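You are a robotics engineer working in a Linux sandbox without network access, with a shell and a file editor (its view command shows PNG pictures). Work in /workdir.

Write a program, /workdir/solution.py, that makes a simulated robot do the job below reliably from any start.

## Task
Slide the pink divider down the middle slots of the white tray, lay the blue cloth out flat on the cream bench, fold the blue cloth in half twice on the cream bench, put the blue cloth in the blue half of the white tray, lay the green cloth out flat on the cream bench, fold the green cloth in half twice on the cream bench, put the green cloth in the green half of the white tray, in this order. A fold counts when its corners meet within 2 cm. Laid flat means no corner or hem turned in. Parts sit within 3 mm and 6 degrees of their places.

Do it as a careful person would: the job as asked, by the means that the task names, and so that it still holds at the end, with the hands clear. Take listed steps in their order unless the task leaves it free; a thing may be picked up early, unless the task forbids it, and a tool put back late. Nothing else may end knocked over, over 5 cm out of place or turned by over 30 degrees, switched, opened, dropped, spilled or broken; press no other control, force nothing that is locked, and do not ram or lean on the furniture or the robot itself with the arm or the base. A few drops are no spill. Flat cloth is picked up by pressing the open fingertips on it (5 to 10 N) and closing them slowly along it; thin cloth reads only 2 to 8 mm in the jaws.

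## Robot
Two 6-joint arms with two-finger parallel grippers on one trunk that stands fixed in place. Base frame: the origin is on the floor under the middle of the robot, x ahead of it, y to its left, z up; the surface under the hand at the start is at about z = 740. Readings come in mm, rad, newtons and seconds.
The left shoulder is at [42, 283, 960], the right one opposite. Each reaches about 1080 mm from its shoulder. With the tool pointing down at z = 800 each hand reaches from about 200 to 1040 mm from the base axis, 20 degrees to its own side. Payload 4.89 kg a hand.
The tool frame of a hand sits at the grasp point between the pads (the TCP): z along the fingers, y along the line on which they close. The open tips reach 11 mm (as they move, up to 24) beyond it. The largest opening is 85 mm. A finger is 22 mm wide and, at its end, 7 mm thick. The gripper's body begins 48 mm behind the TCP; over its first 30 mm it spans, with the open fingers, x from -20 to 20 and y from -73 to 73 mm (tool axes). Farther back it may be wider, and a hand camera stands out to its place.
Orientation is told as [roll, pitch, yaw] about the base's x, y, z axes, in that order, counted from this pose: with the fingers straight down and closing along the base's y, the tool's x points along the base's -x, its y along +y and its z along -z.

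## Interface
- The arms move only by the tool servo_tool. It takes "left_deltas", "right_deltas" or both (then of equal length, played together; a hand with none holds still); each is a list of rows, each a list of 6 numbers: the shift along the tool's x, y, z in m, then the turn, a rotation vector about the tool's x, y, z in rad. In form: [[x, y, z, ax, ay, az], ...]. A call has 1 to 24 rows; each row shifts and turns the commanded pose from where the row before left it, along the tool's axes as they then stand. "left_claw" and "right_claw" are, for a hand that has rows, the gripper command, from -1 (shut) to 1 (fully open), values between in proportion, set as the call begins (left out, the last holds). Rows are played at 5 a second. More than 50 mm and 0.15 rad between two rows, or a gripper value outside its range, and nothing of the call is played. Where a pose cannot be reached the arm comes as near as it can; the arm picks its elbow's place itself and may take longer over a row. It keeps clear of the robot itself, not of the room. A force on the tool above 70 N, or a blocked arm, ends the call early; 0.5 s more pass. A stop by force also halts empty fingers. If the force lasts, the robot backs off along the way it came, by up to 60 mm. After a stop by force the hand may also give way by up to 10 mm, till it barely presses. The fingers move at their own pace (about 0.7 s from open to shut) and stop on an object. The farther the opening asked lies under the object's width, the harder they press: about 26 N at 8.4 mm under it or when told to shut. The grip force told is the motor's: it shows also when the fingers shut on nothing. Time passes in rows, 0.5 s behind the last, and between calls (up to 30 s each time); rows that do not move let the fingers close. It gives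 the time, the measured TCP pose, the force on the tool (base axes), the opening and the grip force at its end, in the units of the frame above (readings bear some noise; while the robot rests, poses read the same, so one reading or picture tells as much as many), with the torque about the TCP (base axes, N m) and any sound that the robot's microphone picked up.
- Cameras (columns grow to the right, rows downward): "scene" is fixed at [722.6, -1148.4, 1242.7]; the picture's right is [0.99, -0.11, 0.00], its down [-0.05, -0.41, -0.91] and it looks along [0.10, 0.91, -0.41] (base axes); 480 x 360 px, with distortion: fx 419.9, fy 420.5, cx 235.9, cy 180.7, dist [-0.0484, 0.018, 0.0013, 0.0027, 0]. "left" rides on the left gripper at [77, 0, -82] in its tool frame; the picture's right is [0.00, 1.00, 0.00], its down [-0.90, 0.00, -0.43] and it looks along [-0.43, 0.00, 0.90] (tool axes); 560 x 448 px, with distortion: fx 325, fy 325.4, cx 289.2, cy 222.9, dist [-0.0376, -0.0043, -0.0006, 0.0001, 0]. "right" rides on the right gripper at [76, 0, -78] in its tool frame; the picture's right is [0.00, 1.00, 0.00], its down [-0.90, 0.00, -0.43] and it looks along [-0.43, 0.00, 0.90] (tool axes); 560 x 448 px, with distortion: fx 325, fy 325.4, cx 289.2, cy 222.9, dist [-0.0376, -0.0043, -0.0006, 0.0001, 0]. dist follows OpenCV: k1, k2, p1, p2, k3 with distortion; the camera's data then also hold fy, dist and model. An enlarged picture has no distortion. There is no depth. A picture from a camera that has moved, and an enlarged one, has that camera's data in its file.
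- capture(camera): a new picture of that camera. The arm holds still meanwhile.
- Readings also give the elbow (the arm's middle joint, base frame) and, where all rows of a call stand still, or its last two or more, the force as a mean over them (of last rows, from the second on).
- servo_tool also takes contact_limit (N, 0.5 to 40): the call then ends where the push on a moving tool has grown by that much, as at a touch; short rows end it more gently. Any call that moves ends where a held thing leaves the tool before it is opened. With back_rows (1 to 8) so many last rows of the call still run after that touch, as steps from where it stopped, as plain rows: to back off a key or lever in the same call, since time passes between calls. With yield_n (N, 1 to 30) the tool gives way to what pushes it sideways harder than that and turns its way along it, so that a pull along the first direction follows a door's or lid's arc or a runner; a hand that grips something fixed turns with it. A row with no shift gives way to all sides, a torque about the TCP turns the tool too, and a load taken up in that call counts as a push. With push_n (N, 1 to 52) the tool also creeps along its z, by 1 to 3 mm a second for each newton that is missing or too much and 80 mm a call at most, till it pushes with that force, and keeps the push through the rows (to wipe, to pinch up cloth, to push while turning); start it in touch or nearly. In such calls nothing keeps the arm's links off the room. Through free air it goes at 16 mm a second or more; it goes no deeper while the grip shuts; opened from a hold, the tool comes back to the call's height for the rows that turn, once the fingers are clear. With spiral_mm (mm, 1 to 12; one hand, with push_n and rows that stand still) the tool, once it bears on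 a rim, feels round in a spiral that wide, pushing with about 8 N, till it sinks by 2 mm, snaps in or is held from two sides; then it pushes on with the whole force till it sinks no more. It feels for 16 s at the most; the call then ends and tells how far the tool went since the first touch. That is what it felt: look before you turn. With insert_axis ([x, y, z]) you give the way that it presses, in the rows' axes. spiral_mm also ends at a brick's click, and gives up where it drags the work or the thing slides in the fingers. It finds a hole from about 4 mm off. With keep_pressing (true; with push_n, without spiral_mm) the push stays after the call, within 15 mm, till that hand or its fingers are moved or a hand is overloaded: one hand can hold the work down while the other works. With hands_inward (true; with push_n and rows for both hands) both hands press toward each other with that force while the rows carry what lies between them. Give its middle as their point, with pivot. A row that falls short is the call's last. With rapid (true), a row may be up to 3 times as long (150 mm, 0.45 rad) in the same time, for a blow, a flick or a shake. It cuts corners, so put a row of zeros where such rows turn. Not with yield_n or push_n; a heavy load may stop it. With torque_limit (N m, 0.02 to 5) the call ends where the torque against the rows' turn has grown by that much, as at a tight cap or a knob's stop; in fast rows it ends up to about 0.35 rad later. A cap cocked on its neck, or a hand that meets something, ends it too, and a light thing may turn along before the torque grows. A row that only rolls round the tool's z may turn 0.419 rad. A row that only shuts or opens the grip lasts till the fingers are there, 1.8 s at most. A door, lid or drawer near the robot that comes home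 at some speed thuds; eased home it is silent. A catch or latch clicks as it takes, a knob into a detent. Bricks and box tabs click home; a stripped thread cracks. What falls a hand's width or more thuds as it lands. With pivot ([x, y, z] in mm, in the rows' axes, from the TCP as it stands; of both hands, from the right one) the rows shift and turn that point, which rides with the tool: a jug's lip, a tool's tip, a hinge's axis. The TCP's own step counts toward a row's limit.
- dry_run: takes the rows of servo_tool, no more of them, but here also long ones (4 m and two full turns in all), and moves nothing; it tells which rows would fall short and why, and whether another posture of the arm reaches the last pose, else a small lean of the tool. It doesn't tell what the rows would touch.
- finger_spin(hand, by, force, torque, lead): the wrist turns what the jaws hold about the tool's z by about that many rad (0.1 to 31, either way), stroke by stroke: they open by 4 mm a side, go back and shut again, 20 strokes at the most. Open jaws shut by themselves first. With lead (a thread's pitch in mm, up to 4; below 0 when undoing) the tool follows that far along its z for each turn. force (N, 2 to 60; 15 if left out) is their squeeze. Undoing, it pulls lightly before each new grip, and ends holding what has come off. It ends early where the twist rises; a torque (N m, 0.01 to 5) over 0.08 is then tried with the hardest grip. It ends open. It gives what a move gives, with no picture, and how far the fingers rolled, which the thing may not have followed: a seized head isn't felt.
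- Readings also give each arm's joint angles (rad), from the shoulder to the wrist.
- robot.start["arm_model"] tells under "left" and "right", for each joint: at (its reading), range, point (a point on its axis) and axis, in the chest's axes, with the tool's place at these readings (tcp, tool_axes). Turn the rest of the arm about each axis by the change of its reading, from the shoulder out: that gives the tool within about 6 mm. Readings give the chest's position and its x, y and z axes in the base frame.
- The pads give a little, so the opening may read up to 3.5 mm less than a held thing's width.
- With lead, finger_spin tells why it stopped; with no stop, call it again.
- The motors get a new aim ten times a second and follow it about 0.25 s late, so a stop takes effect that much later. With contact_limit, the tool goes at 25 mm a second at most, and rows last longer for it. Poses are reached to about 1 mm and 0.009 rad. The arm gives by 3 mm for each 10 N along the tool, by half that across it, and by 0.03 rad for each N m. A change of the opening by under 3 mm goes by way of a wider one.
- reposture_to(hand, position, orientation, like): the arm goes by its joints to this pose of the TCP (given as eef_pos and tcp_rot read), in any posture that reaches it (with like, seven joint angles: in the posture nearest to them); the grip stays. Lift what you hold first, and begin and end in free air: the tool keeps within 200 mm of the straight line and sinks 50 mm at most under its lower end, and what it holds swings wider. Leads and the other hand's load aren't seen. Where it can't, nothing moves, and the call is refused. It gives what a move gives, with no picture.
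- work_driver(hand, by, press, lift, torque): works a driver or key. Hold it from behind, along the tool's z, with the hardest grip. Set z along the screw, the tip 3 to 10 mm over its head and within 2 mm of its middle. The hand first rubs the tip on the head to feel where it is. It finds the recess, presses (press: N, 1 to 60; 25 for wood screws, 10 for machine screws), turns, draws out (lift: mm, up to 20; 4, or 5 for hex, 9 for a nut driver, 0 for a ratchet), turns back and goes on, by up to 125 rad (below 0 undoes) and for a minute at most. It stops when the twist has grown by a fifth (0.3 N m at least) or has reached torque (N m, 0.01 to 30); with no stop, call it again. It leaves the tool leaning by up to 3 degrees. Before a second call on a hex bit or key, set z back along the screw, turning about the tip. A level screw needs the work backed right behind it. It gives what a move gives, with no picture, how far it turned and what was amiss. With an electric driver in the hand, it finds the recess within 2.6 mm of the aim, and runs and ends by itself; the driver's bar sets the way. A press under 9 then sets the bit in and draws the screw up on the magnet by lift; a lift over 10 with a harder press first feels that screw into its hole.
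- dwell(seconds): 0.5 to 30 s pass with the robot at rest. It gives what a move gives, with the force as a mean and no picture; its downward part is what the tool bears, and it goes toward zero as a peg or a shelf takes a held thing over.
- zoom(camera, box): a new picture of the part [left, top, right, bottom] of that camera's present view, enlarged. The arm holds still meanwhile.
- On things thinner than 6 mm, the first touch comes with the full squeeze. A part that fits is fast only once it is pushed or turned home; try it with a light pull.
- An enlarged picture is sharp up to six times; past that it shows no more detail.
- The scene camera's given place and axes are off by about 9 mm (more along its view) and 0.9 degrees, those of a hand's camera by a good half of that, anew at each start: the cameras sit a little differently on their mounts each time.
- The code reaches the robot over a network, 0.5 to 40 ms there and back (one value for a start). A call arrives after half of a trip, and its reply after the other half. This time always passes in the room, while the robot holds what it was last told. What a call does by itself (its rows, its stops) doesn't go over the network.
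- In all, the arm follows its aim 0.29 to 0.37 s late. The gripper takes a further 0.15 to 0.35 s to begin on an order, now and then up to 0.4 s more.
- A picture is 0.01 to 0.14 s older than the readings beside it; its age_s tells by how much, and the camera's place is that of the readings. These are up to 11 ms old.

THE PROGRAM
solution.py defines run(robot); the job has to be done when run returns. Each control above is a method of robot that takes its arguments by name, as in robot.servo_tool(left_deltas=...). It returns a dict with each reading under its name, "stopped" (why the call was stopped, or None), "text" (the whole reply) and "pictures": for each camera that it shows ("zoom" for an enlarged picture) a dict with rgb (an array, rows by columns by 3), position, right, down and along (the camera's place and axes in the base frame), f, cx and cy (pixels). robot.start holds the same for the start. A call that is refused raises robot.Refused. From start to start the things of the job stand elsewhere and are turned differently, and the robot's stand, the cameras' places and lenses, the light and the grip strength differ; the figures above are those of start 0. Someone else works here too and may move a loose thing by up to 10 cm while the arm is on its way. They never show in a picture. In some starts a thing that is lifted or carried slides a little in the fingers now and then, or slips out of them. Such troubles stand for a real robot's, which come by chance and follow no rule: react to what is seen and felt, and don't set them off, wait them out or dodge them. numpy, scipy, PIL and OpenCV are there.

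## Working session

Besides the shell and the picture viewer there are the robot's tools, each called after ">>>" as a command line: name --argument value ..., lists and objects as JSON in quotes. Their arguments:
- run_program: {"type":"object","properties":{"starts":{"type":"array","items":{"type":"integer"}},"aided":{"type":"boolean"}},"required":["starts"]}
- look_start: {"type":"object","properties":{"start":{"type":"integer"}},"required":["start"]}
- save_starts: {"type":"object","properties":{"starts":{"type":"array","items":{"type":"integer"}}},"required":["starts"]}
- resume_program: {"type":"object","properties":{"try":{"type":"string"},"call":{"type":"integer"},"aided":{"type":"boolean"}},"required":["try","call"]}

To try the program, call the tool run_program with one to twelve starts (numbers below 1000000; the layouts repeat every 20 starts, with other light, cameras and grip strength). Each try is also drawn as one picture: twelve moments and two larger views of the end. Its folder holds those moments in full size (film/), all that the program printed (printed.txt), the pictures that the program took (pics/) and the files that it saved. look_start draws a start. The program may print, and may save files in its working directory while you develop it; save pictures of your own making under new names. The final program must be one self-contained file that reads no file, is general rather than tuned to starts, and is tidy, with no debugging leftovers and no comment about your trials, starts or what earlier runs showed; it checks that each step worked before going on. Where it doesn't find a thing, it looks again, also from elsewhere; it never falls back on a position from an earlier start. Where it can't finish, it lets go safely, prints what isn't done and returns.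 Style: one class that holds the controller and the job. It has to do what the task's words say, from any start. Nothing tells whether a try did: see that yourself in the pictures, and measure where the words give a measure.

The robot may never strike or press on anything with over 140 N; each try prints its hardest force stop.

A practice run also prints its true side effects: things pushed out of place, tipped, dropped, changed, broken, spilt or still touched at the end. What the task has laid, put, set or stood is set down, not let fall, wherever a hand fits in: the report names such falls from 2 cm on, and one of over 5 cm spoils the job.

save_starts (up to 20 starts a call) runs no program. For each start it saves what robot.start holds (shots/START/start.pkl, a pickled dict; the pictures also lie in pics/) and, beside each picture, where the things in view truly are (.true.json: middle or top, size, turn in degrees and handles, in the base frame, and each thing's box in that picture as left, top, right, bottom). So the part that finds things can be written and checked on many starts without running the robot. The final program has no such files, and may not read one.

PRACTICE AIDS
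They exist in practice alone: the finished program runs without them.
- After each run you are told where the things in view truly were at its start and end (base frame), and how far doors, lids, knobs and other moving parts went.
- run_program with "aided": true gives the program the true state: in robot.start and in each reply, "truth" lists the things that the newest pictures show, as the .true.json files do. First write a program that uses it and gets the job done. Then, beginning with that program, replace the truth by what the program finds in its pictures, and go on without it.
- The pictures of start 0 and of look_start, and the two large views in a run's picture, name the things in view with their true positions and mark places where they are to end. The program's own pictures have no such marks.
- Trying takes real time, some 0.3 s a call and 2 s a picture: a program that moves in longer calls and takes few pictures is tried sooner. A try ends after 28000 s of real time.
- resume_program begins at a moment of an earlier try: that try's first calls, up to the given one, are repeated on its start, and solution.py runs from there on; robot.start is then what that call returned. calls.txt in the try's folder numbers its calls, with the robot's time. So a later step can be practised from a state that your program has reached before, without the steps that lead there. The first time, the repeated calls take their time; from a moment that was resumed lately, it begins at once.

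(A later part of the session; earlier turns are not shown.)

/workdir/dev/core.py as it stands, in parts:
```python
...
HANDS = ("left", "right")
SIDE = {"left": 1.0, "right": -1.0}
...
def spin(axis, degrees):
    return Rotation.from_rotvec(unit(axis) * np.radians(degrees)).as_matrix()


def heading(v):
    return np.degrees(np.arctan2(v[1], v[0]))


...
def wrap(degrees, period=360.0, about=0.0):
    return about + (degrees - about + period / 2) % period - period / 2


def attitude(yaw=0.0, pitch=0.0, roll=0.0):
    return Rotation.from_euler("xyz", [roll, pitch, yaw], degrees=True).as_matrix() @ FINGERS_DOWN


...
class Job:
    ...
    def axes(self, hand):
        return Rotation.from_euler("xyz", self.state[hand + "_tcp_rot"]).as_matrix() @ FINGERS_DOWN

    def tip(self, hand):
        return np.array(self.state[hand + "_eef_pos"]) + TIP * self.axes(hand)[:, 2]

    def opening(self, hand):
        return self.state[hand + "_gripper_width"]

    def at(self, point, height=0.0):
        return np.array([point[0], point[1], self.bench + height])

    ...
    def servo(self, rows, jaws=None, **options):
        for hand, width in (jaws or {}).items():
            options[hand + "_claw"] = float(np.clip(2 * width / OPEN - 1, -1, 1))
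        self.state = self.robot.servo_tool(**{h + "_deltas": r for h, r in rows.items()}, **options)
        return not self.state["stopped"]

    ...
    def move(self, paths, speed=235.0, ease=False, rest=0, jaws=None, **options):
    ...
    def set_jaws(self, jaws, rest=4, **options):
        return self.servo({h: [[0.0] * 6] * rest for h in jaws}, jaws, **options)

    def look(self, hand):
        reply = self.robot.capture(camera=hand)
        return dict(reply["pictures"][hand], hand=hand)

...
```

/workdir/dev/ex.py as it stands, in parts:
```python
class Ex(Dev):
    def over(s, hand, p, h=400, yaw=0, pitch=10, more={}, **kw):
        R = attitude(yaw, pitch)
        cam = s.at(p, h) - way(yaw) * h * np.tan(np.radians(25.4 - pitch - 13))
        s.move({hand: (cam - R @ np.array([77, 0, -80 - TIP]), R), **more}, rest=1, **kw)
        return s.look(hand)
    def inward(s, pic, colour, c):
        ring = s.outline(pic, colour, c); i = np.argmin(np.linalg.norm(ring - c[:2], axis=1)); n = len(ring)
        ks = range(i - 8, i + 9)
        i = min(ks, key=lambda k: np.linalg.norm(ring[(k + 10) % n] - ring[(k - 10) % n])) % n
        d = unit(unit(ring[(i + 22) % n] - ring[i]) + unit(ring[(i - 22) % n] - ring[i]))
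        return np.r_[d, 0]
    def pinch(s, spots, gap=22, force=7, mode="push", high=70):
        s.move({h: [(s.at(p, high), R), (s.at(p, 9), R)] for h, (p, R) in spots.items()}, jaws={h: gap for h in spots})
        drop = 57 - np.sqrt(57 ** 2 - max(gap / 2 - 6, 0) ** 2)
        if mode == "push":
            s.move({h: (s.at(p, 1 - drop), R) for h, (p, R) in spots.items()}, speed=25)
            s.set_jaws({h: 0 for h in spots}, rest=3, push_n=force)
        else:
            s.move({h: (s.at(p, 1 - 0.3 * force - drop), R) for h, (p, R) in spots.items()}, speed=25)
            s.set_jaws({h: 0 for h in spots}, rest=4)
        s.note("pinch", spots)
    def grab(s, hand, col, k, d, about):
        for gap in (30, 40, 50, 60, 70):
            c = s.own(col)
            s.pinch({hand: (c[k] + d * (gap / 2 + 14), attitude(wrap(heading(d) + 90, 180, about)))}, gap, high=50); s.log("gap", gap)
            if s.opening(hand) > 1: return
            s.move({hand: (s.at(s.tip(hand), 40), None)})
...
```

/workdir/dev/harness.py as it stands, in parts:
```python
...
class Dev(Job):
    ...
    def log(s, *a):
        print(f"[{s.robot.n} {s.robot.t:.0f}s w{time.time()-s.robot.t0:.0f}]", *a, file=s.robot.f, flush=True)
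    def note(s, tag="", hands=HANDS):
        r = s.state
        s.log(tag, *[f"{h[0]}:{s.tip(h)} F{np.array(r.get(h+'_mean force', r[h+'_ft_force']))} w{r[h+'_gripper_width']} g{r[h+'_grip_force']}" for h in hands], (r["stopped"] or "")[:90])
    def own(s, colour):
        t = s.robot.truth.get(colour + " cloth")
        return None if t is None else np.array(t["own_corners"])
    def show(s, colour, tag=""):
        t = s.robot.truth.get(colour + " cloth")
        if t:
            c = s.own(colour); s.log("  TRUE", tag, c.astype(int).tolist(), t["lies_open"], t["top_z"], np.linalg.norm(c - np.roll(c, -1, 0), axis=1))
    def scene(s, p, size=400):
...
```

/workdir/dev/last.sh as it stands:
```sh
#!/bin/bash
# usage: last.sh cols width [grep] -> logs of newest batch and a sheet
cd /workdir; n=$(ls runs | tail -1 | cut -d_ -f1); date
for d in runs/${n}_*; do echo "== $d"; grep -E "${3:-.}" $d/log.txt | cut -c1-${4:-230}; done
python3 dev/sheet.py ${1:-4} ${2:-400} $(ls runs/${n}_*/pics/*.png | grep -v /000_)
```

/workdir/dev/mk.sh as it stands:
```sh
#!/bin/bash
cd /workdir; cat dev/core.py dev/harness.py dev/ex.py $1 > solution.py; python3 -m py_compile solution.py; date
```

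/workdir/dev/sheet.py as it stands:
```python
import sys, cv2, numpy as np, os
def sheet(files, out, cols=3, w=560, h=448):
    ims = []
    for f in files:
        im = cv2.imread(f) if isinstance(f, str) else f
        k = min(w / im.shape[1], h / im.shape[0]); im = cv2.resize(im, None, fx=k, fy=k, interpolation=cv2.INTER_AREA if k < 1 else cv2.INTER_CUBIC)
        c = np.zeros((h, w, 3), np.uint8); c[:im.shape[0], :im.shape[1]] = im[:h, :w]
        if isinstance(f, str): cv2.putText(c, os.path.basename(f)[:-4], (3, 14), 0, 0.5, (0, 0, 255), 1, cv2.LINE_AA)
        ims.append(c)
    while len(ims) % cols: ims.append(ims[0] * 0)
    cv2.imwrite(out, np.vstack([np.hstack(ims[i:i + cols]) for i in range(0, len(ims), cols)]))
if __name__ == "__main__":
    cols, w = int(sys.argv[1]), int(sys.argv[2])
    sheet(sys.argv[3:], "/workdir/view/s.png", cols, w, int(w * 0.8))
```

View /workdir/view/s.png

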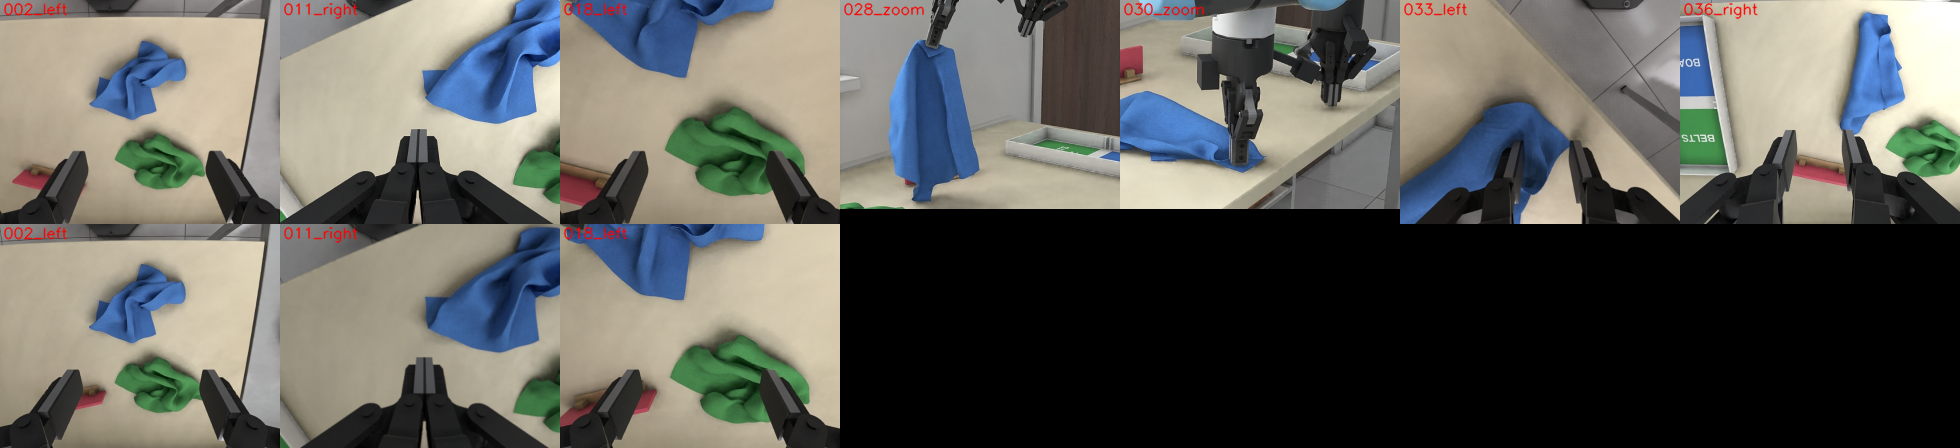

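```bash
cd /workdir; python3 - <<'EOF'
s=open('dev/ex.py').read()
s=s[:s.index("    def grab(")]
s=s.replace('''            s.set_jaws({h: 0 for h in spots}, rest=3, push_n=force)''','''            s.set_jaws({h: 4.5 for h in spots}, rest=3, push_n=force); s.note("half", spots)
            s.set_jaws({h: 0 for h in spots}, rest=1)''')
open('dev/ex.py','w').write(s)
EOF
cat > dev/e6.py <<'EOF'
def run(robot):
    s = Ex(robot); v = [16, 3, 6, 18].index(s.no)
    col, k = (("blue", 3), ("green", 1))[v % 2]
    c = s.own(col)
    pic = s.over("left", c[k] + [-30, 40, 0], 300, more={"right": ([500, -350, 1000], attitude())}); d = s.inward(pic, col, c[k])
    gap = (26, 26, 36, 36)[v]
    s.pinch({"left": (c[k] + d * (gap / 2 + 12), attitude(wrap(heading(d) + 90, 180)))}, gap)
    yaw0 = heading(-s.axes("left")[:, 0])
    s.move({"left": (s.at(s.tip("left") - [50, 0, 0], 200), None)})
    x = 600 if col == "blue" else 700
    for yaw in range(-135, 136, 45):
        R = attitude(yaw - 20); T = spin([1, 1, 0], -20)
        s.move({"left": [([x, 0, 740 + 250], None), ([620, -160, 740 + 370], T @ s.axes("left"))]}, ease=True)
        s.move({"left": (None, T @ R)}, rest=3)
        s.move({"left": [([620, -160, 740 + 320], None), ([620 + (x - 600) * .9, 0, 740 + 100], R), ([620 + (x - 600) * 1.7, 170, 740 + 25], None)]}, speed=200, ease=True); s.show(col, f"kite {yaw} {s.opening('left')}")
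        pic = s.over("right", [620, -130], yaw=10, h=380)
        s.move({"right": ([450, -420, 1050], attitude())})
EOF
dev/mk.sh dev/e6.py
```

```text
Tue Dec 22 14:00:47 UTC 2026
```

>>> run_program --starts '[16,3,6,18]' --aided true

```text
start 16: the program ran to its end; ended at 114 s after 49 calls; force stops 0; side effects: blue wiper is still touched; picture: runs/009_start16/film.png
truly, at the start (base frame, mm): pink divider middle [868.0, -56.0, 769.0], turned -105.0 degrees; blue cloth middle [591.0, 192.0, 758.0], its own corners [[541.0, 290.0, 742.0], [538.0, 196.0, 741.0], [584.0, 94.0, 741.0], [669.0, 233.0, 742.0]], 31% lying open; cream bench top [768.0, -76.0, 740.0], turned -90.0 degrees; blue half of the white tray top [582.0, -386.0, 743.0], turned -90.0 degrees; green cloth middle [808.0, 245.0, 755.0], its own corners [[793.0, 214.0, 745.0], [809.0, 119.0, 741.0], [855.0, 172.0, 741.0], [855.0, 357.0, 741.0]], 37% lying open; green half of the white tray top [774.0, -386.0, 743.0], turned -90.0 degrees; white cloth tray middle [678.0, -386.0, 758.0], turned -90.0 degrees
truly, at the end (base frame, mm): pink divider middle [868.0, -56.0, 769.0], turned -105.0 degrees; blue cloth middle [622.0, 30.0, 750.0], its own corners [[708.0, 76.0, 741.0], [606.0, -144.0, 741.0], [661.0, 36.0, 742.0], [615.0, 165.0, 752.0]], 56% lying open; cream bench top [768.0, -76.0, 740.0], turned -90.0 degrees; blue half of the white tray top [582.0, -386.0, 743.0], turned -90.0 degrees; green cloth middle [808.0, 245.0, 755.0], its own corners [[793.0, 214.0, 745.0], [809.0, 119.0, 741.0], [855.0, 172.0, 741.0], [855.0, 357.0, 741.0]], 37% lying open; green half of the white tray top [774.0, -386.0, 743.0], turned -90.0 degrees; wooden stand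 middle [868.0, -56.0, 749.0], turned -105.0 degrees; white cloth tray middle [678.0, -386.0, 758.0], turned -90.0 degrees

start 3: the program ran to its end; ended at 122 s after 49 calls; force stops 0; side effects: green wiper is still touched; picture: runs/009_start3/film.png
truly, at the start (base frame, mm): pink divider middle [910.0, -86.0, 769.0], turned -82.0 degrees; blue cloth middle [591.0, 192.0, 758.0], its own corners [[541.0, 290.0, 742.0], [538.0, 196.0, 741.0], [584.0, 94.0, 741.0], [669.0, 233.0, 742.0]], 31% lying open; cream bench top [768.0, -76.0, 740.0], turned -90.0 degrees; blue half of the white tray top [582.0, -386.0, 743.0], turned -90.0 degrees; green cloth middle [808.0, 245.0, 755.0], its own corners [[793.0, 214.0, 745.0], [809.0, 119.0, 741.0], [855.0, 172.0, 741.0], [855.0, 357.0, 741.0]], 37% lying open; green half of the white tray top [774.0, -386.0, 743.0], turned -90.0 degrees; white cloth tray middle [678.0, -386.0, 758.0], turned -90.0 degrees; wooden stand middle [910.0, -86.0, 749.0], turned -82.0 degrees; orange club t-shirt middle [671.0, 648.0, 785.0], its own corners (two of the hem, then the upper outer ends) [[630.0, 577.0, 742.0], [656.0, 616.0, 741.0], [789.0, 590.0, 745.0], [702.0, 583.0, 744.0]], the middle of its top edge [697.0, 646.0, 841.0], 14% lying open
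truly, at the end (base frame, mm): pink divider middle [910.0, -86.0, 769.0], turned -82.0 degrees; blue cloth middle [590.0, 189.0, 757.0], its own corners [[540.0, 287.0, 741.0], [538.0, 196.0, 741.0], [599.0, 73.0, 741.0], [678.0, 223.0, 742.0]], 31% lying open; cream bench top [768.0, -76.0, 740.0], turned -90.0 degrees; blue half of the white tray top [582.0, -386.0, 743.0], turned -90.0 degrees; green cloth middle [718.0, 45.0, 754.0], its own corners [[735.0, 55.0, 750.0], [792.0, 173.0, 750.0], [765.0, 100.0, 741.0], [652.0, -71.0, 743.0]], 44% lying open; green half of the white tray top [774.0, -386.0, 743.0], turned -90.0 degrees; wooden stand middle [910.0, -86.0, 749.0], turned -82.0 degrees; white cloth tray middle [678.0, -386.0, 758.0], turned -90.0 degrees

start 6: the program ran to its end; ended at 113 s after 49 calls; force stops 0; side effects: blue wiper is still touched; picture: runs/009_start6/film.png
truly, at the start (base frame, mm): pink divider middle [834.0, 20.0, 769.0], turned -71.0 degrees; blue cloth middle [591.0, 192.0, 758.0], its own corners [[541.0, 290.0, 742.0], [538.0, 196.0, 741.0], [584.0, 94.0, 741.0], [669.0, 233.0, 742.0]], 31% lying open; cream bench top [768.0, -76.0, 740.0], turned -90.0 degrees; blue half of the white tray top [582.0, -386.0, 743.0], turned -90.0 degrees; green cloth middle [808.0, 245.0, 755.0], its own corners [[793.0, 214.0, 745.0], [809.0, 119.0, 741.0], [855.0, 172.0, 741.0], [855.0, 357.0, 741.0]], 37% lying open; green half of the white tray top [774.0, -386.0, 743.0], turned -90.0 degrees; white cloth tray middle [678.0, -386.0, 758.0], turned -90.0 degrees; wooden stand middle [834.0, 20.0, 749.0], turned -71.0 degrees
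truly, at the end (base frame, mm): pink divider middle [834.0, 20.0, 769.0], turned -71.0 degrees; blue cloth middle [645.0, 39.0, 751.0], its own corners [[558.0, 14.0, 743.0], [759.0, -105.0, 751.0], [515.0, 13.0, 741.0], [615.0, 166.0, 753.0]], 47% lying open; cream bench top [768.0, -76.0, 740.0], turned -90.0 degrees; blue half of the white tray top [582.0, -386.0, 743.0], turned -90.0 degrees; green cloth middle [808.0, 245.0, 755.0], its own corners [[793.0, 214.0, 745.0], [809.0, 119.0, 741.0], [855.0, 172.0, 741.0], [855.0, 357.0, 741.0]], 37% lying open; green half of the white tray top [774.0, -386.0, 743.0], turned -90.0 degrees; wooden stand middle [834.0, 20.0, 749.0], turned -71.0 degrees; white cloth tray middle [678.0, -386.0, 758.0], turned -90.0 degrees

start 18: the program ran to its end; ended at 117 s after 49 calls; force stops 0; side effects: green wiper is still touched; picture: runs/009_start18/film.png
truly, at the start (base frame, mm): pink divider middle [857.0, 8.0, 769.0], turned -75.0 degrees; blue cloth middle [591.0, 192.0, 758.0], its own corners [[541.0, 289.0, 742.0], [538.0, 195.0, 741.0], [585.0, 93.0, 741.0], [669.0, 233.0, 742.0]], 31% lying open; cream bench top [768.0, -76.0, 740.0], turned -90.0 degrees; blue half of the white tray top [582.0, -386.0, 743.0], turned -90.0 degrees; green cloth middle [808.0, 244.0, 755.0], its own corners [[793.0, 214.0, 745.0], [809.0, 119.0, 741.0], [855.0, 172.0, 741.0], [855.0, 356.0, 741.0]], 37% lying open; green half of the white tray top [774.0, -386.0, 743.0], turned -90.0 degrees; white cloth tray middle [678.0, -386.0, 758.0], turned -90.0 degrees; wooden stand middle [857.0, 8.0, 749.0], turned -75.0 degrees
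truly, at the end (base frame, mm): pink divider middle [857.0, 8.0, 769.0], turned -75.0 degrees; blue cloth middle [591.0, 192.0, 758.0], its own corners [[541.0, 289.0, 742.0], [538.0, 195.0, 741.0], [585.0, 93.0, 741.0], [669.0, 233.0, 742.0]], 31% lying open; cream bench top [768.0, -76.0, 740.0], turned -90.0 degrees; blue half of the white tray top [582.0, -386.0, 743.0], turned -90.0 degrees; green cloth middle [808.0, 239.0, 755.0], its own corners [[791.0, 206.0, 746.0], [815.0, 113.0, 741.0], [861.0, 168.0, 741.0], [854.0, 357.0, 741.0]], 39% lying open; green half of the white tray top [774.0, -386.0, 743.0], turned -90.0 degrees; wooden stand middle [857.0, 8.0, 749.0], turned -75.0 degrees; white cloth tray middle [678.0, -386.0, 758.0], turned -90.0 degrees
```

```bash
cd /workdir; dev/last.sh 8 245
```

```text
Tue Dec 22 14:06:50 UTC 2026
== runs/009_start16
[5 7s w13] half l:[657.4 212.8 741.1] F[ 0.1 -0.5  6.7] w3.6 g0.1 
[6 8s w18] pinch l:[657.9 212.6 741.3] F[-0.6 -0.1  7.1] w1.5 g41.6 
[10 21s w53]   TRUE kite -135 1.5 [[599, 22, 741], [706, -147, 744], [466, -18, 741], [619, 164, 752]] 0.71 776.0 [200.  272.5 238.  143.8]
[16 36s w94]   TRUE kite -90 1.5 [[621, 23, 741], [684, -70, 741], [507, -46, 741], [626, 164, 754]] 0.5 778.0 [112.3 178.6 241.7 141.7]
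[22 50s w141]   TRUE kite -45 1.5 [[524, 37, 745], [706, -69, 743], [575, -15, 741], [621, 170, 755]] 0.35 790.0 [210.6 141.7 191.1 164.9]
[28 65s w178]   TRUE kite 0 1.5 [[461, -16, 744], [704, -102, 741], [591, -38, 744], [621, 175, 755]] 0.64 776.0 [257.8 129.9 215.4 249.4]
[34 79s w205]   TRUE kite 45 1.5 [[635, -61, 744], [616, -48, 741], [632, -52, 744], [618, 174, 755]] 0.38 777.0 [ 23.2  16.8 226.7 235.9]
[40 94s w234]   TRUE kite 90 1.5 [[623, -71, 743], [564, -101, 741], [759, 49, 741], [612, 173, 762]] 0.57 774.0 [ 66.2 246.  193.5 245. ]
[46 109s w264]   TRUE kite 135 1.5 [[707, 75, 741], [607, -145, 741], [661, 35, 742], [615, 165, 752]] 0.56 774.0 [241.7 187.9 138.3 129.2]
== runs/009_start18
[5 8s w15] half l:[801.4 147.4 741.3] F[-1.2  0.2  6.8] w3.8 g0.0 
[6 9s w18] pinch l:[801.5 147.6 741.1] F[-1.  -0.5  9.3] w0.4 g22.2 
[10 23s w32]   TRUE kite -135 0.4 [[791, 206, 745], [815, 112, 741], [861, 167, 741], [854, 357, 741]] 0.39 789.0 [ 97.1  71.7 190.1 163.7]
[16 37s w52]   TRUE kite -90 0.4 [[791, 206, 745], [815, 112, 741], [861, 167, 741], [854, 357, 741]] 0.39 789.0 [ 97.1  71.7 190.1 163.7]
[22 52s w78]   TRUE kite -45 0.4 [[791, 206, 745], [815, 112, 741], [861, 167, 741], [854, 357, 741]] 0.39 789.0 [ 97.1  71.7 190.1 163.7]
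[28 67s w102]   TRUE kite 0 0.4 [[791, 206, 746], [815, 113, 741], [861, 168, 741], [854, 357, 741]] 0.39 789.0 [ 96.2  71.7 189.1 163.7]
[34 82s w127]   TRUE kite 45 0.4 [[791, 206, 746], [815, 113, 741], [861, 168, 741], [854, 357, 741]] 0.39 789.0 [ 96.2  71.7 189.1 163.7]
[40 97s w152]   TRUE kite 90 0.4 [[791, 206, 746], [815, 113, 741], [861, 168, 741], [854, 357, 741]] 0.39 789.0 [ 96.2  71.7 189.1 163.7]
[46 111s w169]   TRUE kite 135 0.4 [[791, 206, 746], [815, 113, 741], [861, 168, 741], [854, 357, 741]] 0.39 789.0 [ 96.2  71.7 189.1 163.7]
== runs/009_start3
[5 8s w14] half l:[801.  142.6 741.1] F[0.4 0.1 7.1] w3.2 g0.0 
[6 9s w16] pinch l:[801.  143.2 741. ] F[ 0.  -0.2  5.9] w1.6 g36.0 
[10 23s w59]   TRUE kite -135 1.6 [[728, 99, 741], [785, 178, 755], [581, 39, 741], [732, -115, 741]] 0.62 775.0 [ 98.4 247.3 215.7 214. ]
[16 37s w104]   TRUE kite -90 1.6 [[676, 143, 741], [783, 173, 755], [627, 26, 741], [754, -73, 745]] 0.43 777.0 [112.  214.8 161.1 229.7]
[22 53s w166]   TRUE kite -45 1.6 [[592, 38, 743], [777, 164, 761], [656, -10, 741], [775, -106, 745]] 0.47 780.0 [224.6 212.9 152.9 232.9]
[28 68s w194]   TRUE kite 0 1.6 [[660, -32, 743], [790, 161, 755], [685, -29, 741], [700, -151, 745]] 0.55 775.0 [233.  217.5 123.  125.6]
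[34 84s w227]   TRUE kite 45 1.6 [[749, -10, 743], [791, 165, 749], [784, -26, 742], [682, -42, 745]] 0.38 792.0 [180.1 191.3 103.3  74.3]
[40 99s w256]   TRUE kite 90 1.6 [[761, 4, 742], [794, 171, 751], [802, 15, 746], [557, -29, 744]] 0.45 780.0 [170.5 156.3 248.9 206.7]
[46 115s w289]   TRUE kite 135 1.6 [[736, 55, 750], [792, 173, 750], [765, 99, 741], [652, -71, 743]] 0.44 780.0 [130.6  79.3 204.1 151.6]
== runs/009_start6
[5 8s w17] half l:[656.1 206.5 741.4] F[0.2 0.3 6.5] w3.7 g2.5 
[6 9s w22] pinch l:[656.  207.  741.1] F[ 0.9 -0.2  7.9] w1.7 g24.7 
[10 22s w64]   TRUE kite -135 1.7 [[599, -29, 743], [650, -116, 748], [609, -60, 748], [621, 166, 755]] 0.45 780.0 [101.   69.4 226.4 196.6]
[16 36s w110]   TRUE kite -90 1.7 [[679, 79, 741], [569, -103, 744], [623, 53, 741], [623, 168, 754]] 0.4 778.0 [212.7 165.1 115.7 106. ]
[22 50s w159]   TRUE kite -45 1.7 [[664, 64, 741], [587, -122, 744], [637, 39, 743], [624, 168, 751]] 0.47 776.0 [201.3 168.6 129.9 111.9]
[28 65s w186]   TRUE kite 0 1.7 [[585, 99, 741], [652, -60, 742], [613, 84, 742], [620, 176, 754]] 0.47 785.0 [172.5 149.2  93.   85.6]
[34 79s w214]   TRUE kite 45 1.7 [[478, -33, 743], [656, -85, 744], [603, 76, 741], [619, 174, 752]] 0.67 777.0 [185.4 169.5  99.9 250.6]
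[40 94s w241]   TRUE kite 90 1.7 [[552, -5, 741], [746, -113, 744], [530, 18, 741], [611, 171, 751]] 0.45 786.0 [222.1 252.6 173.4 185.9]
[46 108s w269]   TRUE kite 135 1.7 [[558, 14, 743], [759, -105, 751], [515, 13, 741], [614, 166, 753]] 0.47 786.0 [233.7 271.2 182.6 162.3]
```

View /workdir/view/s.png

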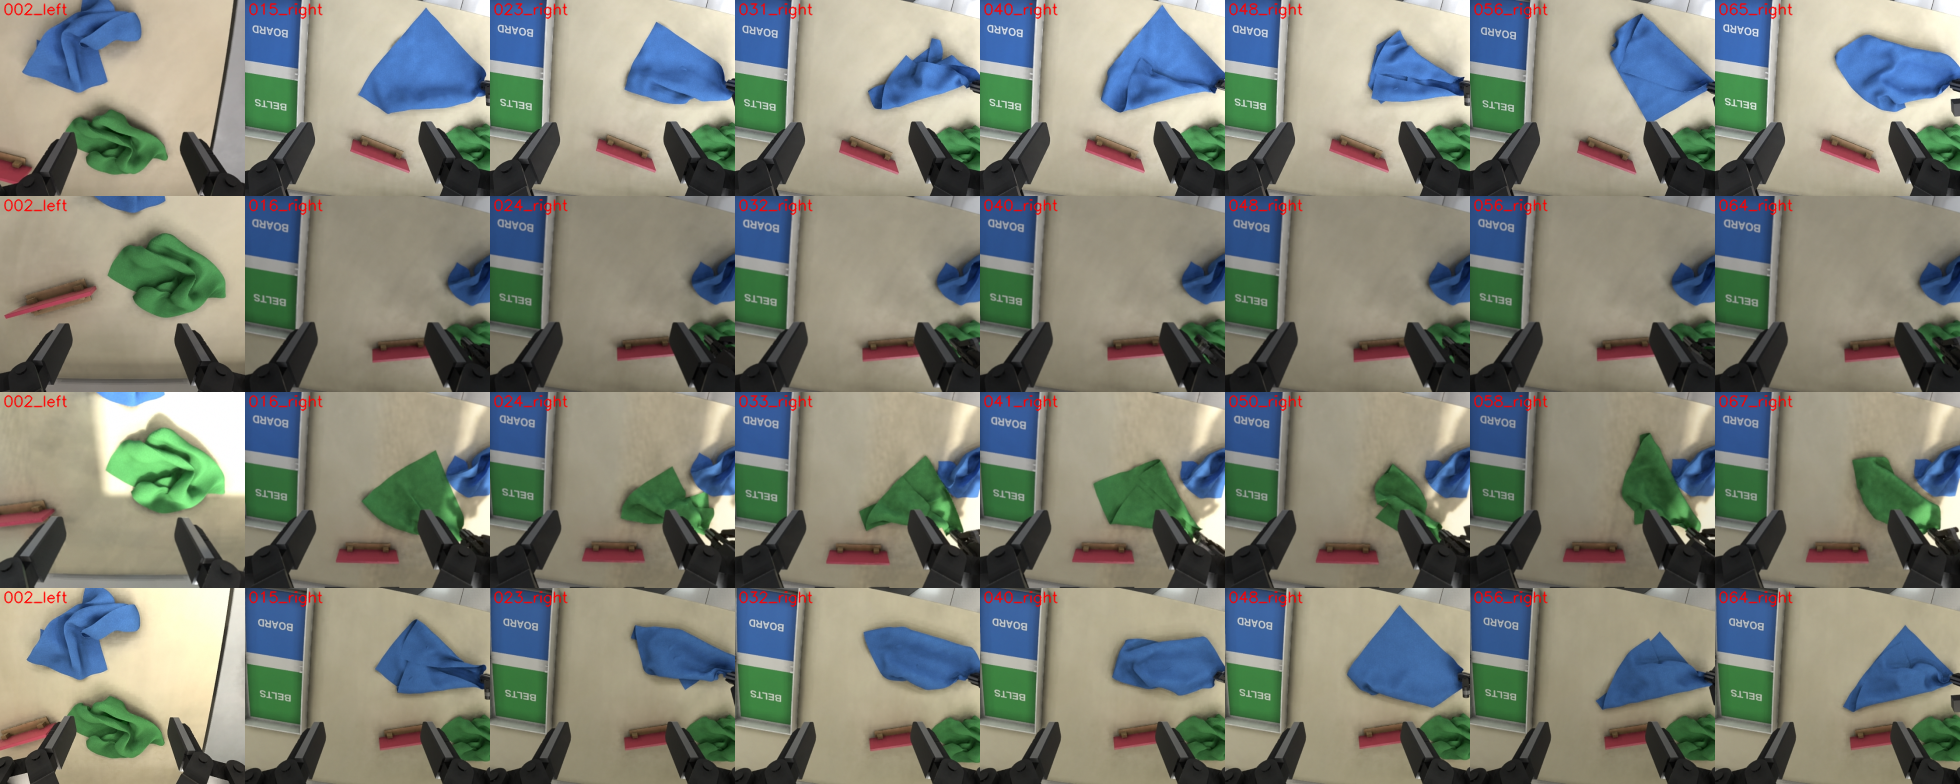

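```bash
cd /workdir; cat > dev/e7.py <<'EOF'
def run(robot):
    s = Ex(robot); col = "blue"
    pic = s.look("right"); c = s.own(col); d = s.inward(pic, col, c[2]); s.log(heading(d))
    s.move({"left": (None, spin([1, 1, 0], -15) @ attitude(-100))})
    for gap in (26, 30, 40):
        s.pinch({"right": (c[2] + d * (gap / 2 + 12), attitude(wrap(heading(d) + 90, 180, 60)))}, gap); s.look("right")
        if s.opening("right") > 1: break
        c = s.own(col)
    L = 200
    RL, RR = spin([0, 1, 0], -25) @ attitude(-90), spin([0, 1, 0], -25) @ attitude(90)
    s.move({"left": [(s.tip("left") + [0, -50, 180], None), ([750, -50 + L / 2, 1040], RL)], "right": [(s.tip("right") + [100, -60, 200], None), ([750, -50 - L / 2, 1040], RR)]}, ease=True, rest=2); s.note("up"); s.show(col)
    s.move({h: (s.tip(h) + [0, 35 * SIDE[h], 0], None) for h in HANDS}, speed=12, contact_limit=2.0)
    s.note(f"pull {np.linalg.norm(s.tip('left')-s.tip('right')):.0f}")
    s.move({h: (None, None) for h in HANDS}, rest=3); s.note("still")
    s.show(col); s.scene([750, -50, 920], 400)
    H = 260
    y = {h: s.tip(h)[1] - SIDE[h] * 2 for h in HANDS}
    s.move({h: [([750, y[h], 740 + H], None), ([660, y[h], 740 + H * .6], None), ([560, y[h], 740 + 60], attitude(-90 * SIDE[h])), ([510, y[h], 740 + 6], None)] for h in HANDS}, speed=150, ease=True); s.show(col, "laid")
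    s.scene([550, -50, 780], 300)
    s.set_jaws({h: 35 for h in HANDS}); s.look("left"); s.look("right")
    s.move({h: (s.at(s.tip(h), 80), None) for h in HANDS})
    s.over("right", [610, -50], more={"left": ([500, 300, 1000], attitude())}); s.show(col, "end")
EOF
dev/mk.sh dev/e7.py
```

```text
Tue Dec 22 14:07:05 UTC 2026
```

>>> resume_program --try "009_start16" --call 11 --aided true

```text
start 16: the program ran to its end; ended at 62 s after 30 calls; force stops 0; side effects: none; picture: runs/010_start16/film.png
truly, at the start (base frame, mm): pink divider middle [868.0, -56.0, 769.0], turned -105.0 degrees; blue cloth middle [591.0, 192.0, 758.0], its own corners [[541.0, 290.0, 742.0], [538.0, 196.0, 741.0], [584.0, 94.0, 741.0], [669.0, 233.0, 742.0]], 31% lying open; cream bench top [768.0, -76.0, 740.0], turned -90.0 degrees; blue half of the white tray top [582.0, -386.0, 743.0], turned -90.0 degrees; green cloth middle [808.0, 245.0, 755.0], its own corners [[793.0, 214.0, 745.0], [809.0, 119.0, 741.0], [855.0, 172.0, 741.0], [855.0, 357.0, 741.0]], 37% lying open; green half of the white tray top [774.0, -386.0, 743.0], turned -90.0 degrees; white cloth tray middle [678.0, -386.0, 758.0], turned -90.0 degrees
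truly, at the end (base frame, mm): pink divider middle [868.0, -56.0, 769.0], turned -105.0 degrees; blue cloth middle [601.0, -57.0, 742.0], its own corners [[736.0, 80.0, 741.0], [734.0, -192.0, 744.0], [466.0, -168.0, 741.0], [495.0, 60.0, 760.0]], 94% lying open; cream bench top [768.0, -76.0, 740.0], turned -90.0 degrees; blue half of the white tray top [582.0, -386.0, 743.0], turned -90.0 degrees; green cloth middle [808.0, 245.0, 755.0], its own corners [[793.0, 214.0, 745.0], [809.0, 119.0, 741.0], [855.0, 172.0, 741.0], [855.0, 357.0, 741.0]], 37% lying open; green half of the white tray top [774.0, -386.0, 743.0], turned -90.0 degrees; wooden stand middle [868.0, -56.0, 749.0], turned -105.0 degrees
```

```bash
cd /workdir; dev/last.sh 4 400
```

```text
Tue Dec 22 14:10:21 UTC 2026
== runs/010_start16
[1 23s w1] 13.1656397378606
[5 32s w19] half r:[490.4 -10.2 741.4] F[1.1 0.2 7.1] w4.3 g0.2 
[6 34s w22] pinch r:[490.5 -10.1 741.2] F[1.  0.3 6.1] w0.0 g34.4 
[10 38s w32] half r:[511.4  -7.2 741.4] F[-1.2 -1.   7.4] w3.6 g0.1 
[11 40s w35] pinch r:[511.9  -7.1 741. ] F[-0.7 -0.2  6.3] w0.0 g33.7 
[15 45s w49] half r:[516.1  -4.7 741.3] F[-0.6  0.3  7. ] w3.6 g2.9 
[16 46s w52] pinch r:[516.4  -4.5 741.3] F[-0.8 -0.1  7.1] w1.7 g42.3 
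[18 49s w66] up l:[ 749.8   49.4 1038.9] F[ 0.5 -0.8  0.1] w1.5 g42.1 r:[ 750.1 -149.6 1036.6] F[ 0.5 -0.   0.3] w1.7 g41.5 
[18 49s w66]   TRUE  [[732, 76, 821], [790, -181, 820], [729, -153, 1023], [759, 47, 1037]] 0.17 1049.0 [263.5 213.8 202.7 219.6]
[19 51s w69] pull 206 l:[ 749.4   52.8 1039.1] F[-0.2 -2.  -1.3] w1.5 g41.5 r:[ 750.9 -153.5 1036. ] F[-1.7  2.8 -0.4] w1.7 g41.3 stopped in row 4 (left hand): the force on the tool changed by as much as was asked; the c
[20 52s w72] still l:[ 749.4   52.9 1038.8] F[-0.1 -2.4  0.1] w1.5 g41.6 r:[ 750.9 -153.2 1035.9] F[ 0.2  2.2 -0.1] w1.7 g42.0 
[20 52s w72]   TRUE  [[725, 75, 823], [781, -182, 818], [730, -156, 1023], [759, 51, 1037]] 0.17 1049.0 [263.1 212.8 209.5 218. ]
[23 56s w87]   TRUE laid [[733, 81, 741], [734, -192, 744], [486, -154, 741], [519, 49, 741]] 0.88 760.0 [273.  250.9 205.7 216.4]
[30 62s w100]   TRUE end [[736, 80, 741], [734, -192, 744], [466, -168, 741], [495, 60, 760]] 0.94 760.0 [272.  269.1 230.6 242.6]
```

View /workdir/view/s.png

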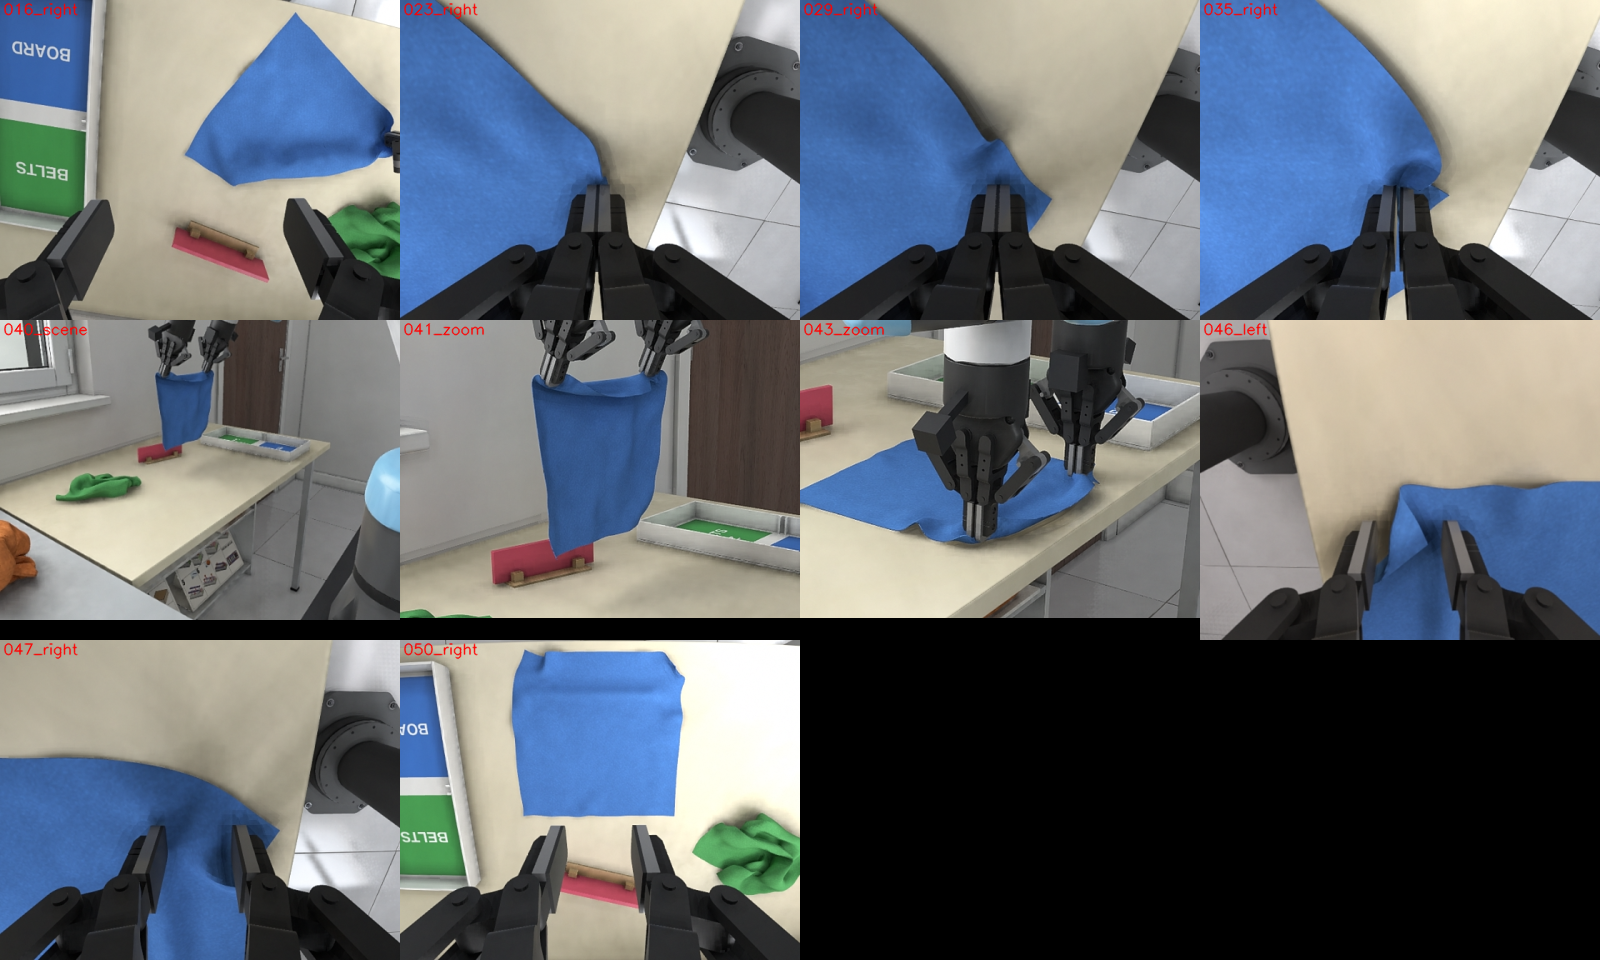

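```bash
cd /workdir; cat > dev/e8.py <<'EOF'
def run(robot):
    s = Ex(robot); col = "blue"; rng = np.random.default_rng(1)
    s.move({"left": ([620, 50, 800], attitude(-90)), "right": ([620, -150, 800], attitude(90))})
    combos = [(g, f, m) for g in (26, 34, 42) for f in (3, 8, 16) for m in ("fast", "slow", "twist")]
    rng.shuffle(combos)
    for i, (gap, force, mode) in enumerate(combos):
        gap, force = int(gap), int(force)
        x = 540 + (i * 53) % 150; j = rng.uniform(-5, 5)
        spots = {h: ([x + rng.uniform(-7, 7), -55 + j + SIDE[h] * 88], attitude(-SIDE[h] * 90 + rng.uniform(-45, 45))) for h in HANDS}
        drop = 57 - np.sqrt(57 ** 2 - max(gap / 2 - 6, 0) ** 2)
        try:
            s.move({h: [(s.at(s.tip(h), 20), None), (s.at(p, 20), R), (s.at(p, 6), R)] for h, (p, R) in spots.items()}, jaws={h: gap for h in spots})
        except RuntimeError as e:
            s.log(e); continue
        s.move({h: (s.at(p, 1 - drop - 0.25 * force), R) for h, (p, R) in spots.items()}, speed=25)
        if mode == "slow":
            for w in np.arange(gap - 5, 8, -5): s.set_jaws({h: w for h in HANDS}, rest=1, push_n=force)
        if mode == "twist":
            s.servo({h: [[0, 0, 0, 0, 0, 0.1]] * 3 + [[0, 0, 0, 0, 0, -0.1]] * 3 for h in HANDS}, {h: 4.5 for h in HANDS}, push_n=force)
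        else:
            s.set_jaws({h: 4.5 for h in HANDS}, rest=2, push_n=force)
        half = [(s.opening(h), s.state[h + "_grip_force"]) for h in HANDS]
        s.set_jaws({h: 0 for h in HANDS}, rest=1)
        s.log("R", gap, f"{force:2d}", mode, [s.opening(h) for h in HANDS], half)
        if i < 12: s.look("left")
        s.set_jaws({h: gap for h in HANDS}, rest=1)
    s.move({h: (s.at(s.tip(h), 80), None) for h in HANDS})
    s.over("right", [610, -50], more={"left": ([500, 300, 1000], attitude())}); s.show(col, "end")
EOF
dev/mk.sh dev/e8.py
```

```text
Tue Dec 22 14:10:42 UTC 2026
```

>>> resume_program --try "010_start16" --call 30 --aided true

```text
start 16: the program ran to its end; ended at 387 s after 193 calls; force stops 0; side effects: none; picture: runs/011_start16/film.png
truly, at the start (base frame, mm): pink divider middle [868.0, -56.0, 769.0], turned -105.0 degrees; blue cloth middle [591.0, 192.0, 758.0], its own corners [[541.0, 290.0, 742.0], [538.0, 196.0, 741.0], [584.0, 94.0, 741.0], [669.0, 233.0, 742.0]], 31% lying open; cream bench top [768.0, -76.0, 740.0], turned -90.0 degrees; blue half of the white tray top [582.0, -386.0, 743.0], turned -90.0 degrees; green cloth middle [808.0, 245.0, 755.0], its own corners [[793.0, 214.0, 745.0], [809.0, 119.0, 741.0], [855.0, 172.0, 741.0], [855.0, 357.0, 741.0]], 37% lying open; green half of the white tray top [774.0, -386.0, 743.0], turned -90.0 degrees; white cloth tray middle [678.0, -386.0, 758.0], turned -90.0 degrees
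truly, at the end (base frame, mm): pink divider middle [868.0, -56.0, 769.0], turned -105.0 degrees; blue cloth middle [633.0, -60.0, 743.0], its own corners [[764.0, 46.0, 741.0], [710.0, -221.0, 744.0], [481.0, -126.0, 741.0], [621.0, 53.0, 749.0]], 76% lying open; cream bench top [768.0, -76.0, 740.0], turned -90.0 degrees; blue half of the white tray top [582.0, -386.0, 743.0], turned -90.0 degrees; green cloth middle [808.0, 245.0, 755.0], its own corners [[793.0, 214.0, 745.0], [809.0, 119.0, 741.0], [855.0, 172.0, 741.0], [855.0, 357.0, 741.0]], 37% lying open; green half of the white tray top [774.0, -386.0, 743.0], turned -90.0 degrees; wooden stand middle [868.0, -56.0, 749.0], turned -105.0 degrees
```

```bash
cd /workdir; dev/last.sh 5 320
```

```text
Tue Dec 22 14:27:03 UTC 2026
== runs/011_start16
[8 72s w48] R 26  3 slow [0.1, 1.9] [(4.4, 0.1), (5.0, 0.8)]
[17 84s w76] R 26 16 slow [1.1, 0.0] [(4.9, 3.6), (4.7, 0.0)]
[23 97s w121] R 34 16 fast [3.6, 6.0] [(3.6, 5.6), (6.0, 5.6)]
[29 107s w150] R 42  8 twist [0.2, 0.0] [(3.8, 0.6), (4.0, 1.7)]
[35 114s w173] R 42 16 twist [2.1, 1.2] [(5.4, 4.1), (3.9, 0.4)]
[41 128s w223] R 42  3 twist [4.3, 0.5] [(4.3, 6.1), (5.2, 1.4)]
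[52 147s w271] R 34 16 slow [0.0, 1.6] [(3.6, 0.1), (4.0, 0.0)]
[64 164s w322] R 42 16 slow [0.1, 1.4] [(3.1, 3.6), (3.1, 1.4)]
[70 173s w359] R 34 16 twist [0.0, 0.1] [(3.6, 0.1), (4.0, 0.1)]
[76 182s w379] R 42 16 fast [0.0, 0.9] [(4.8, 0.1), (3.4, 0.1)]
[82 189s w398] R 34  3 twist [0.3, 0.9] [(4.8, 0.3), (2.2, 0.1)]
[88 198s w425] R 26  3 twist [0.0, 1.5] [(4.3, 0.1), (3.6, 0.1)]
[94 207s w452] R 42  8 fast [0.0, 1.4] [(3.9, 0.4), (4.0, 0.0)]
[99 216s w477] R 34  8 fast [6.0, 1.7] [(6.0, 23.9), (3.5, 0.1)]
[109 235s w524] R 34  3 slow [2.1, 2.3] [(3.6, 3.6), (3.5, 0.0)]
[114 244s w542] R 26  8 fast [1.2, 1.4] [(4.0, 2.9), (3.7, 0.5)]
[122 260s w582] R 26  8 slow [6.9, 7.4] [(6.9, 14.2), (7.9, 14.1)]
[127 268s w600] R 26  8 twist [0.0, 0.0] [(5.2, 0.1), (3.8, 0.1)]
[132 277s w616] R 26 16 twist [1.5, 0.9] [(1.5, 29.0), (3.0, 0.0)]
[137 286s w633] R 26  3 fast [1.3, 0.0] [(3.6, 0.1), (4.2, 0.4)]
[142 293s w648] R 34  3 fast [0.1, 0.0] [(5.4, 0.8), (4.6, 1.3)]
[147 302s w665] R 34  8 twist [0.1, 2.1] [(3.7, 0.0), (4.4, 0.0)]
[152 316s w706] R 42  3 fast [4.4, 1.7] [(4.4, 5.0), (4.0, 0.2)]
[163 334s w753] R 42  8 slow [0.0, 1.7] [(5.1, 0.7), (3.0, 1.9)]
[173 349s w793] R 34  8 slow [2.1, 1.0] [(4.4, 0.0), (4.5, 0.0)]
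[178 363s w824] R 26 16 fast [0.0, 3.0] [(4.1, 0.0), (3.0, 6.9)]
[189 380s w860] R 42  3 slow [0.2, 1.5] [(3.8, 0.9), (4.1, 1.3)]
[193 387s w869]   TRUE end [[764, 46, 741], [710, -221, 744], [481, -126, 741], [621, 53, 749]] 0.76 761.0 [272.4 247.9 227.4 143.4]
```

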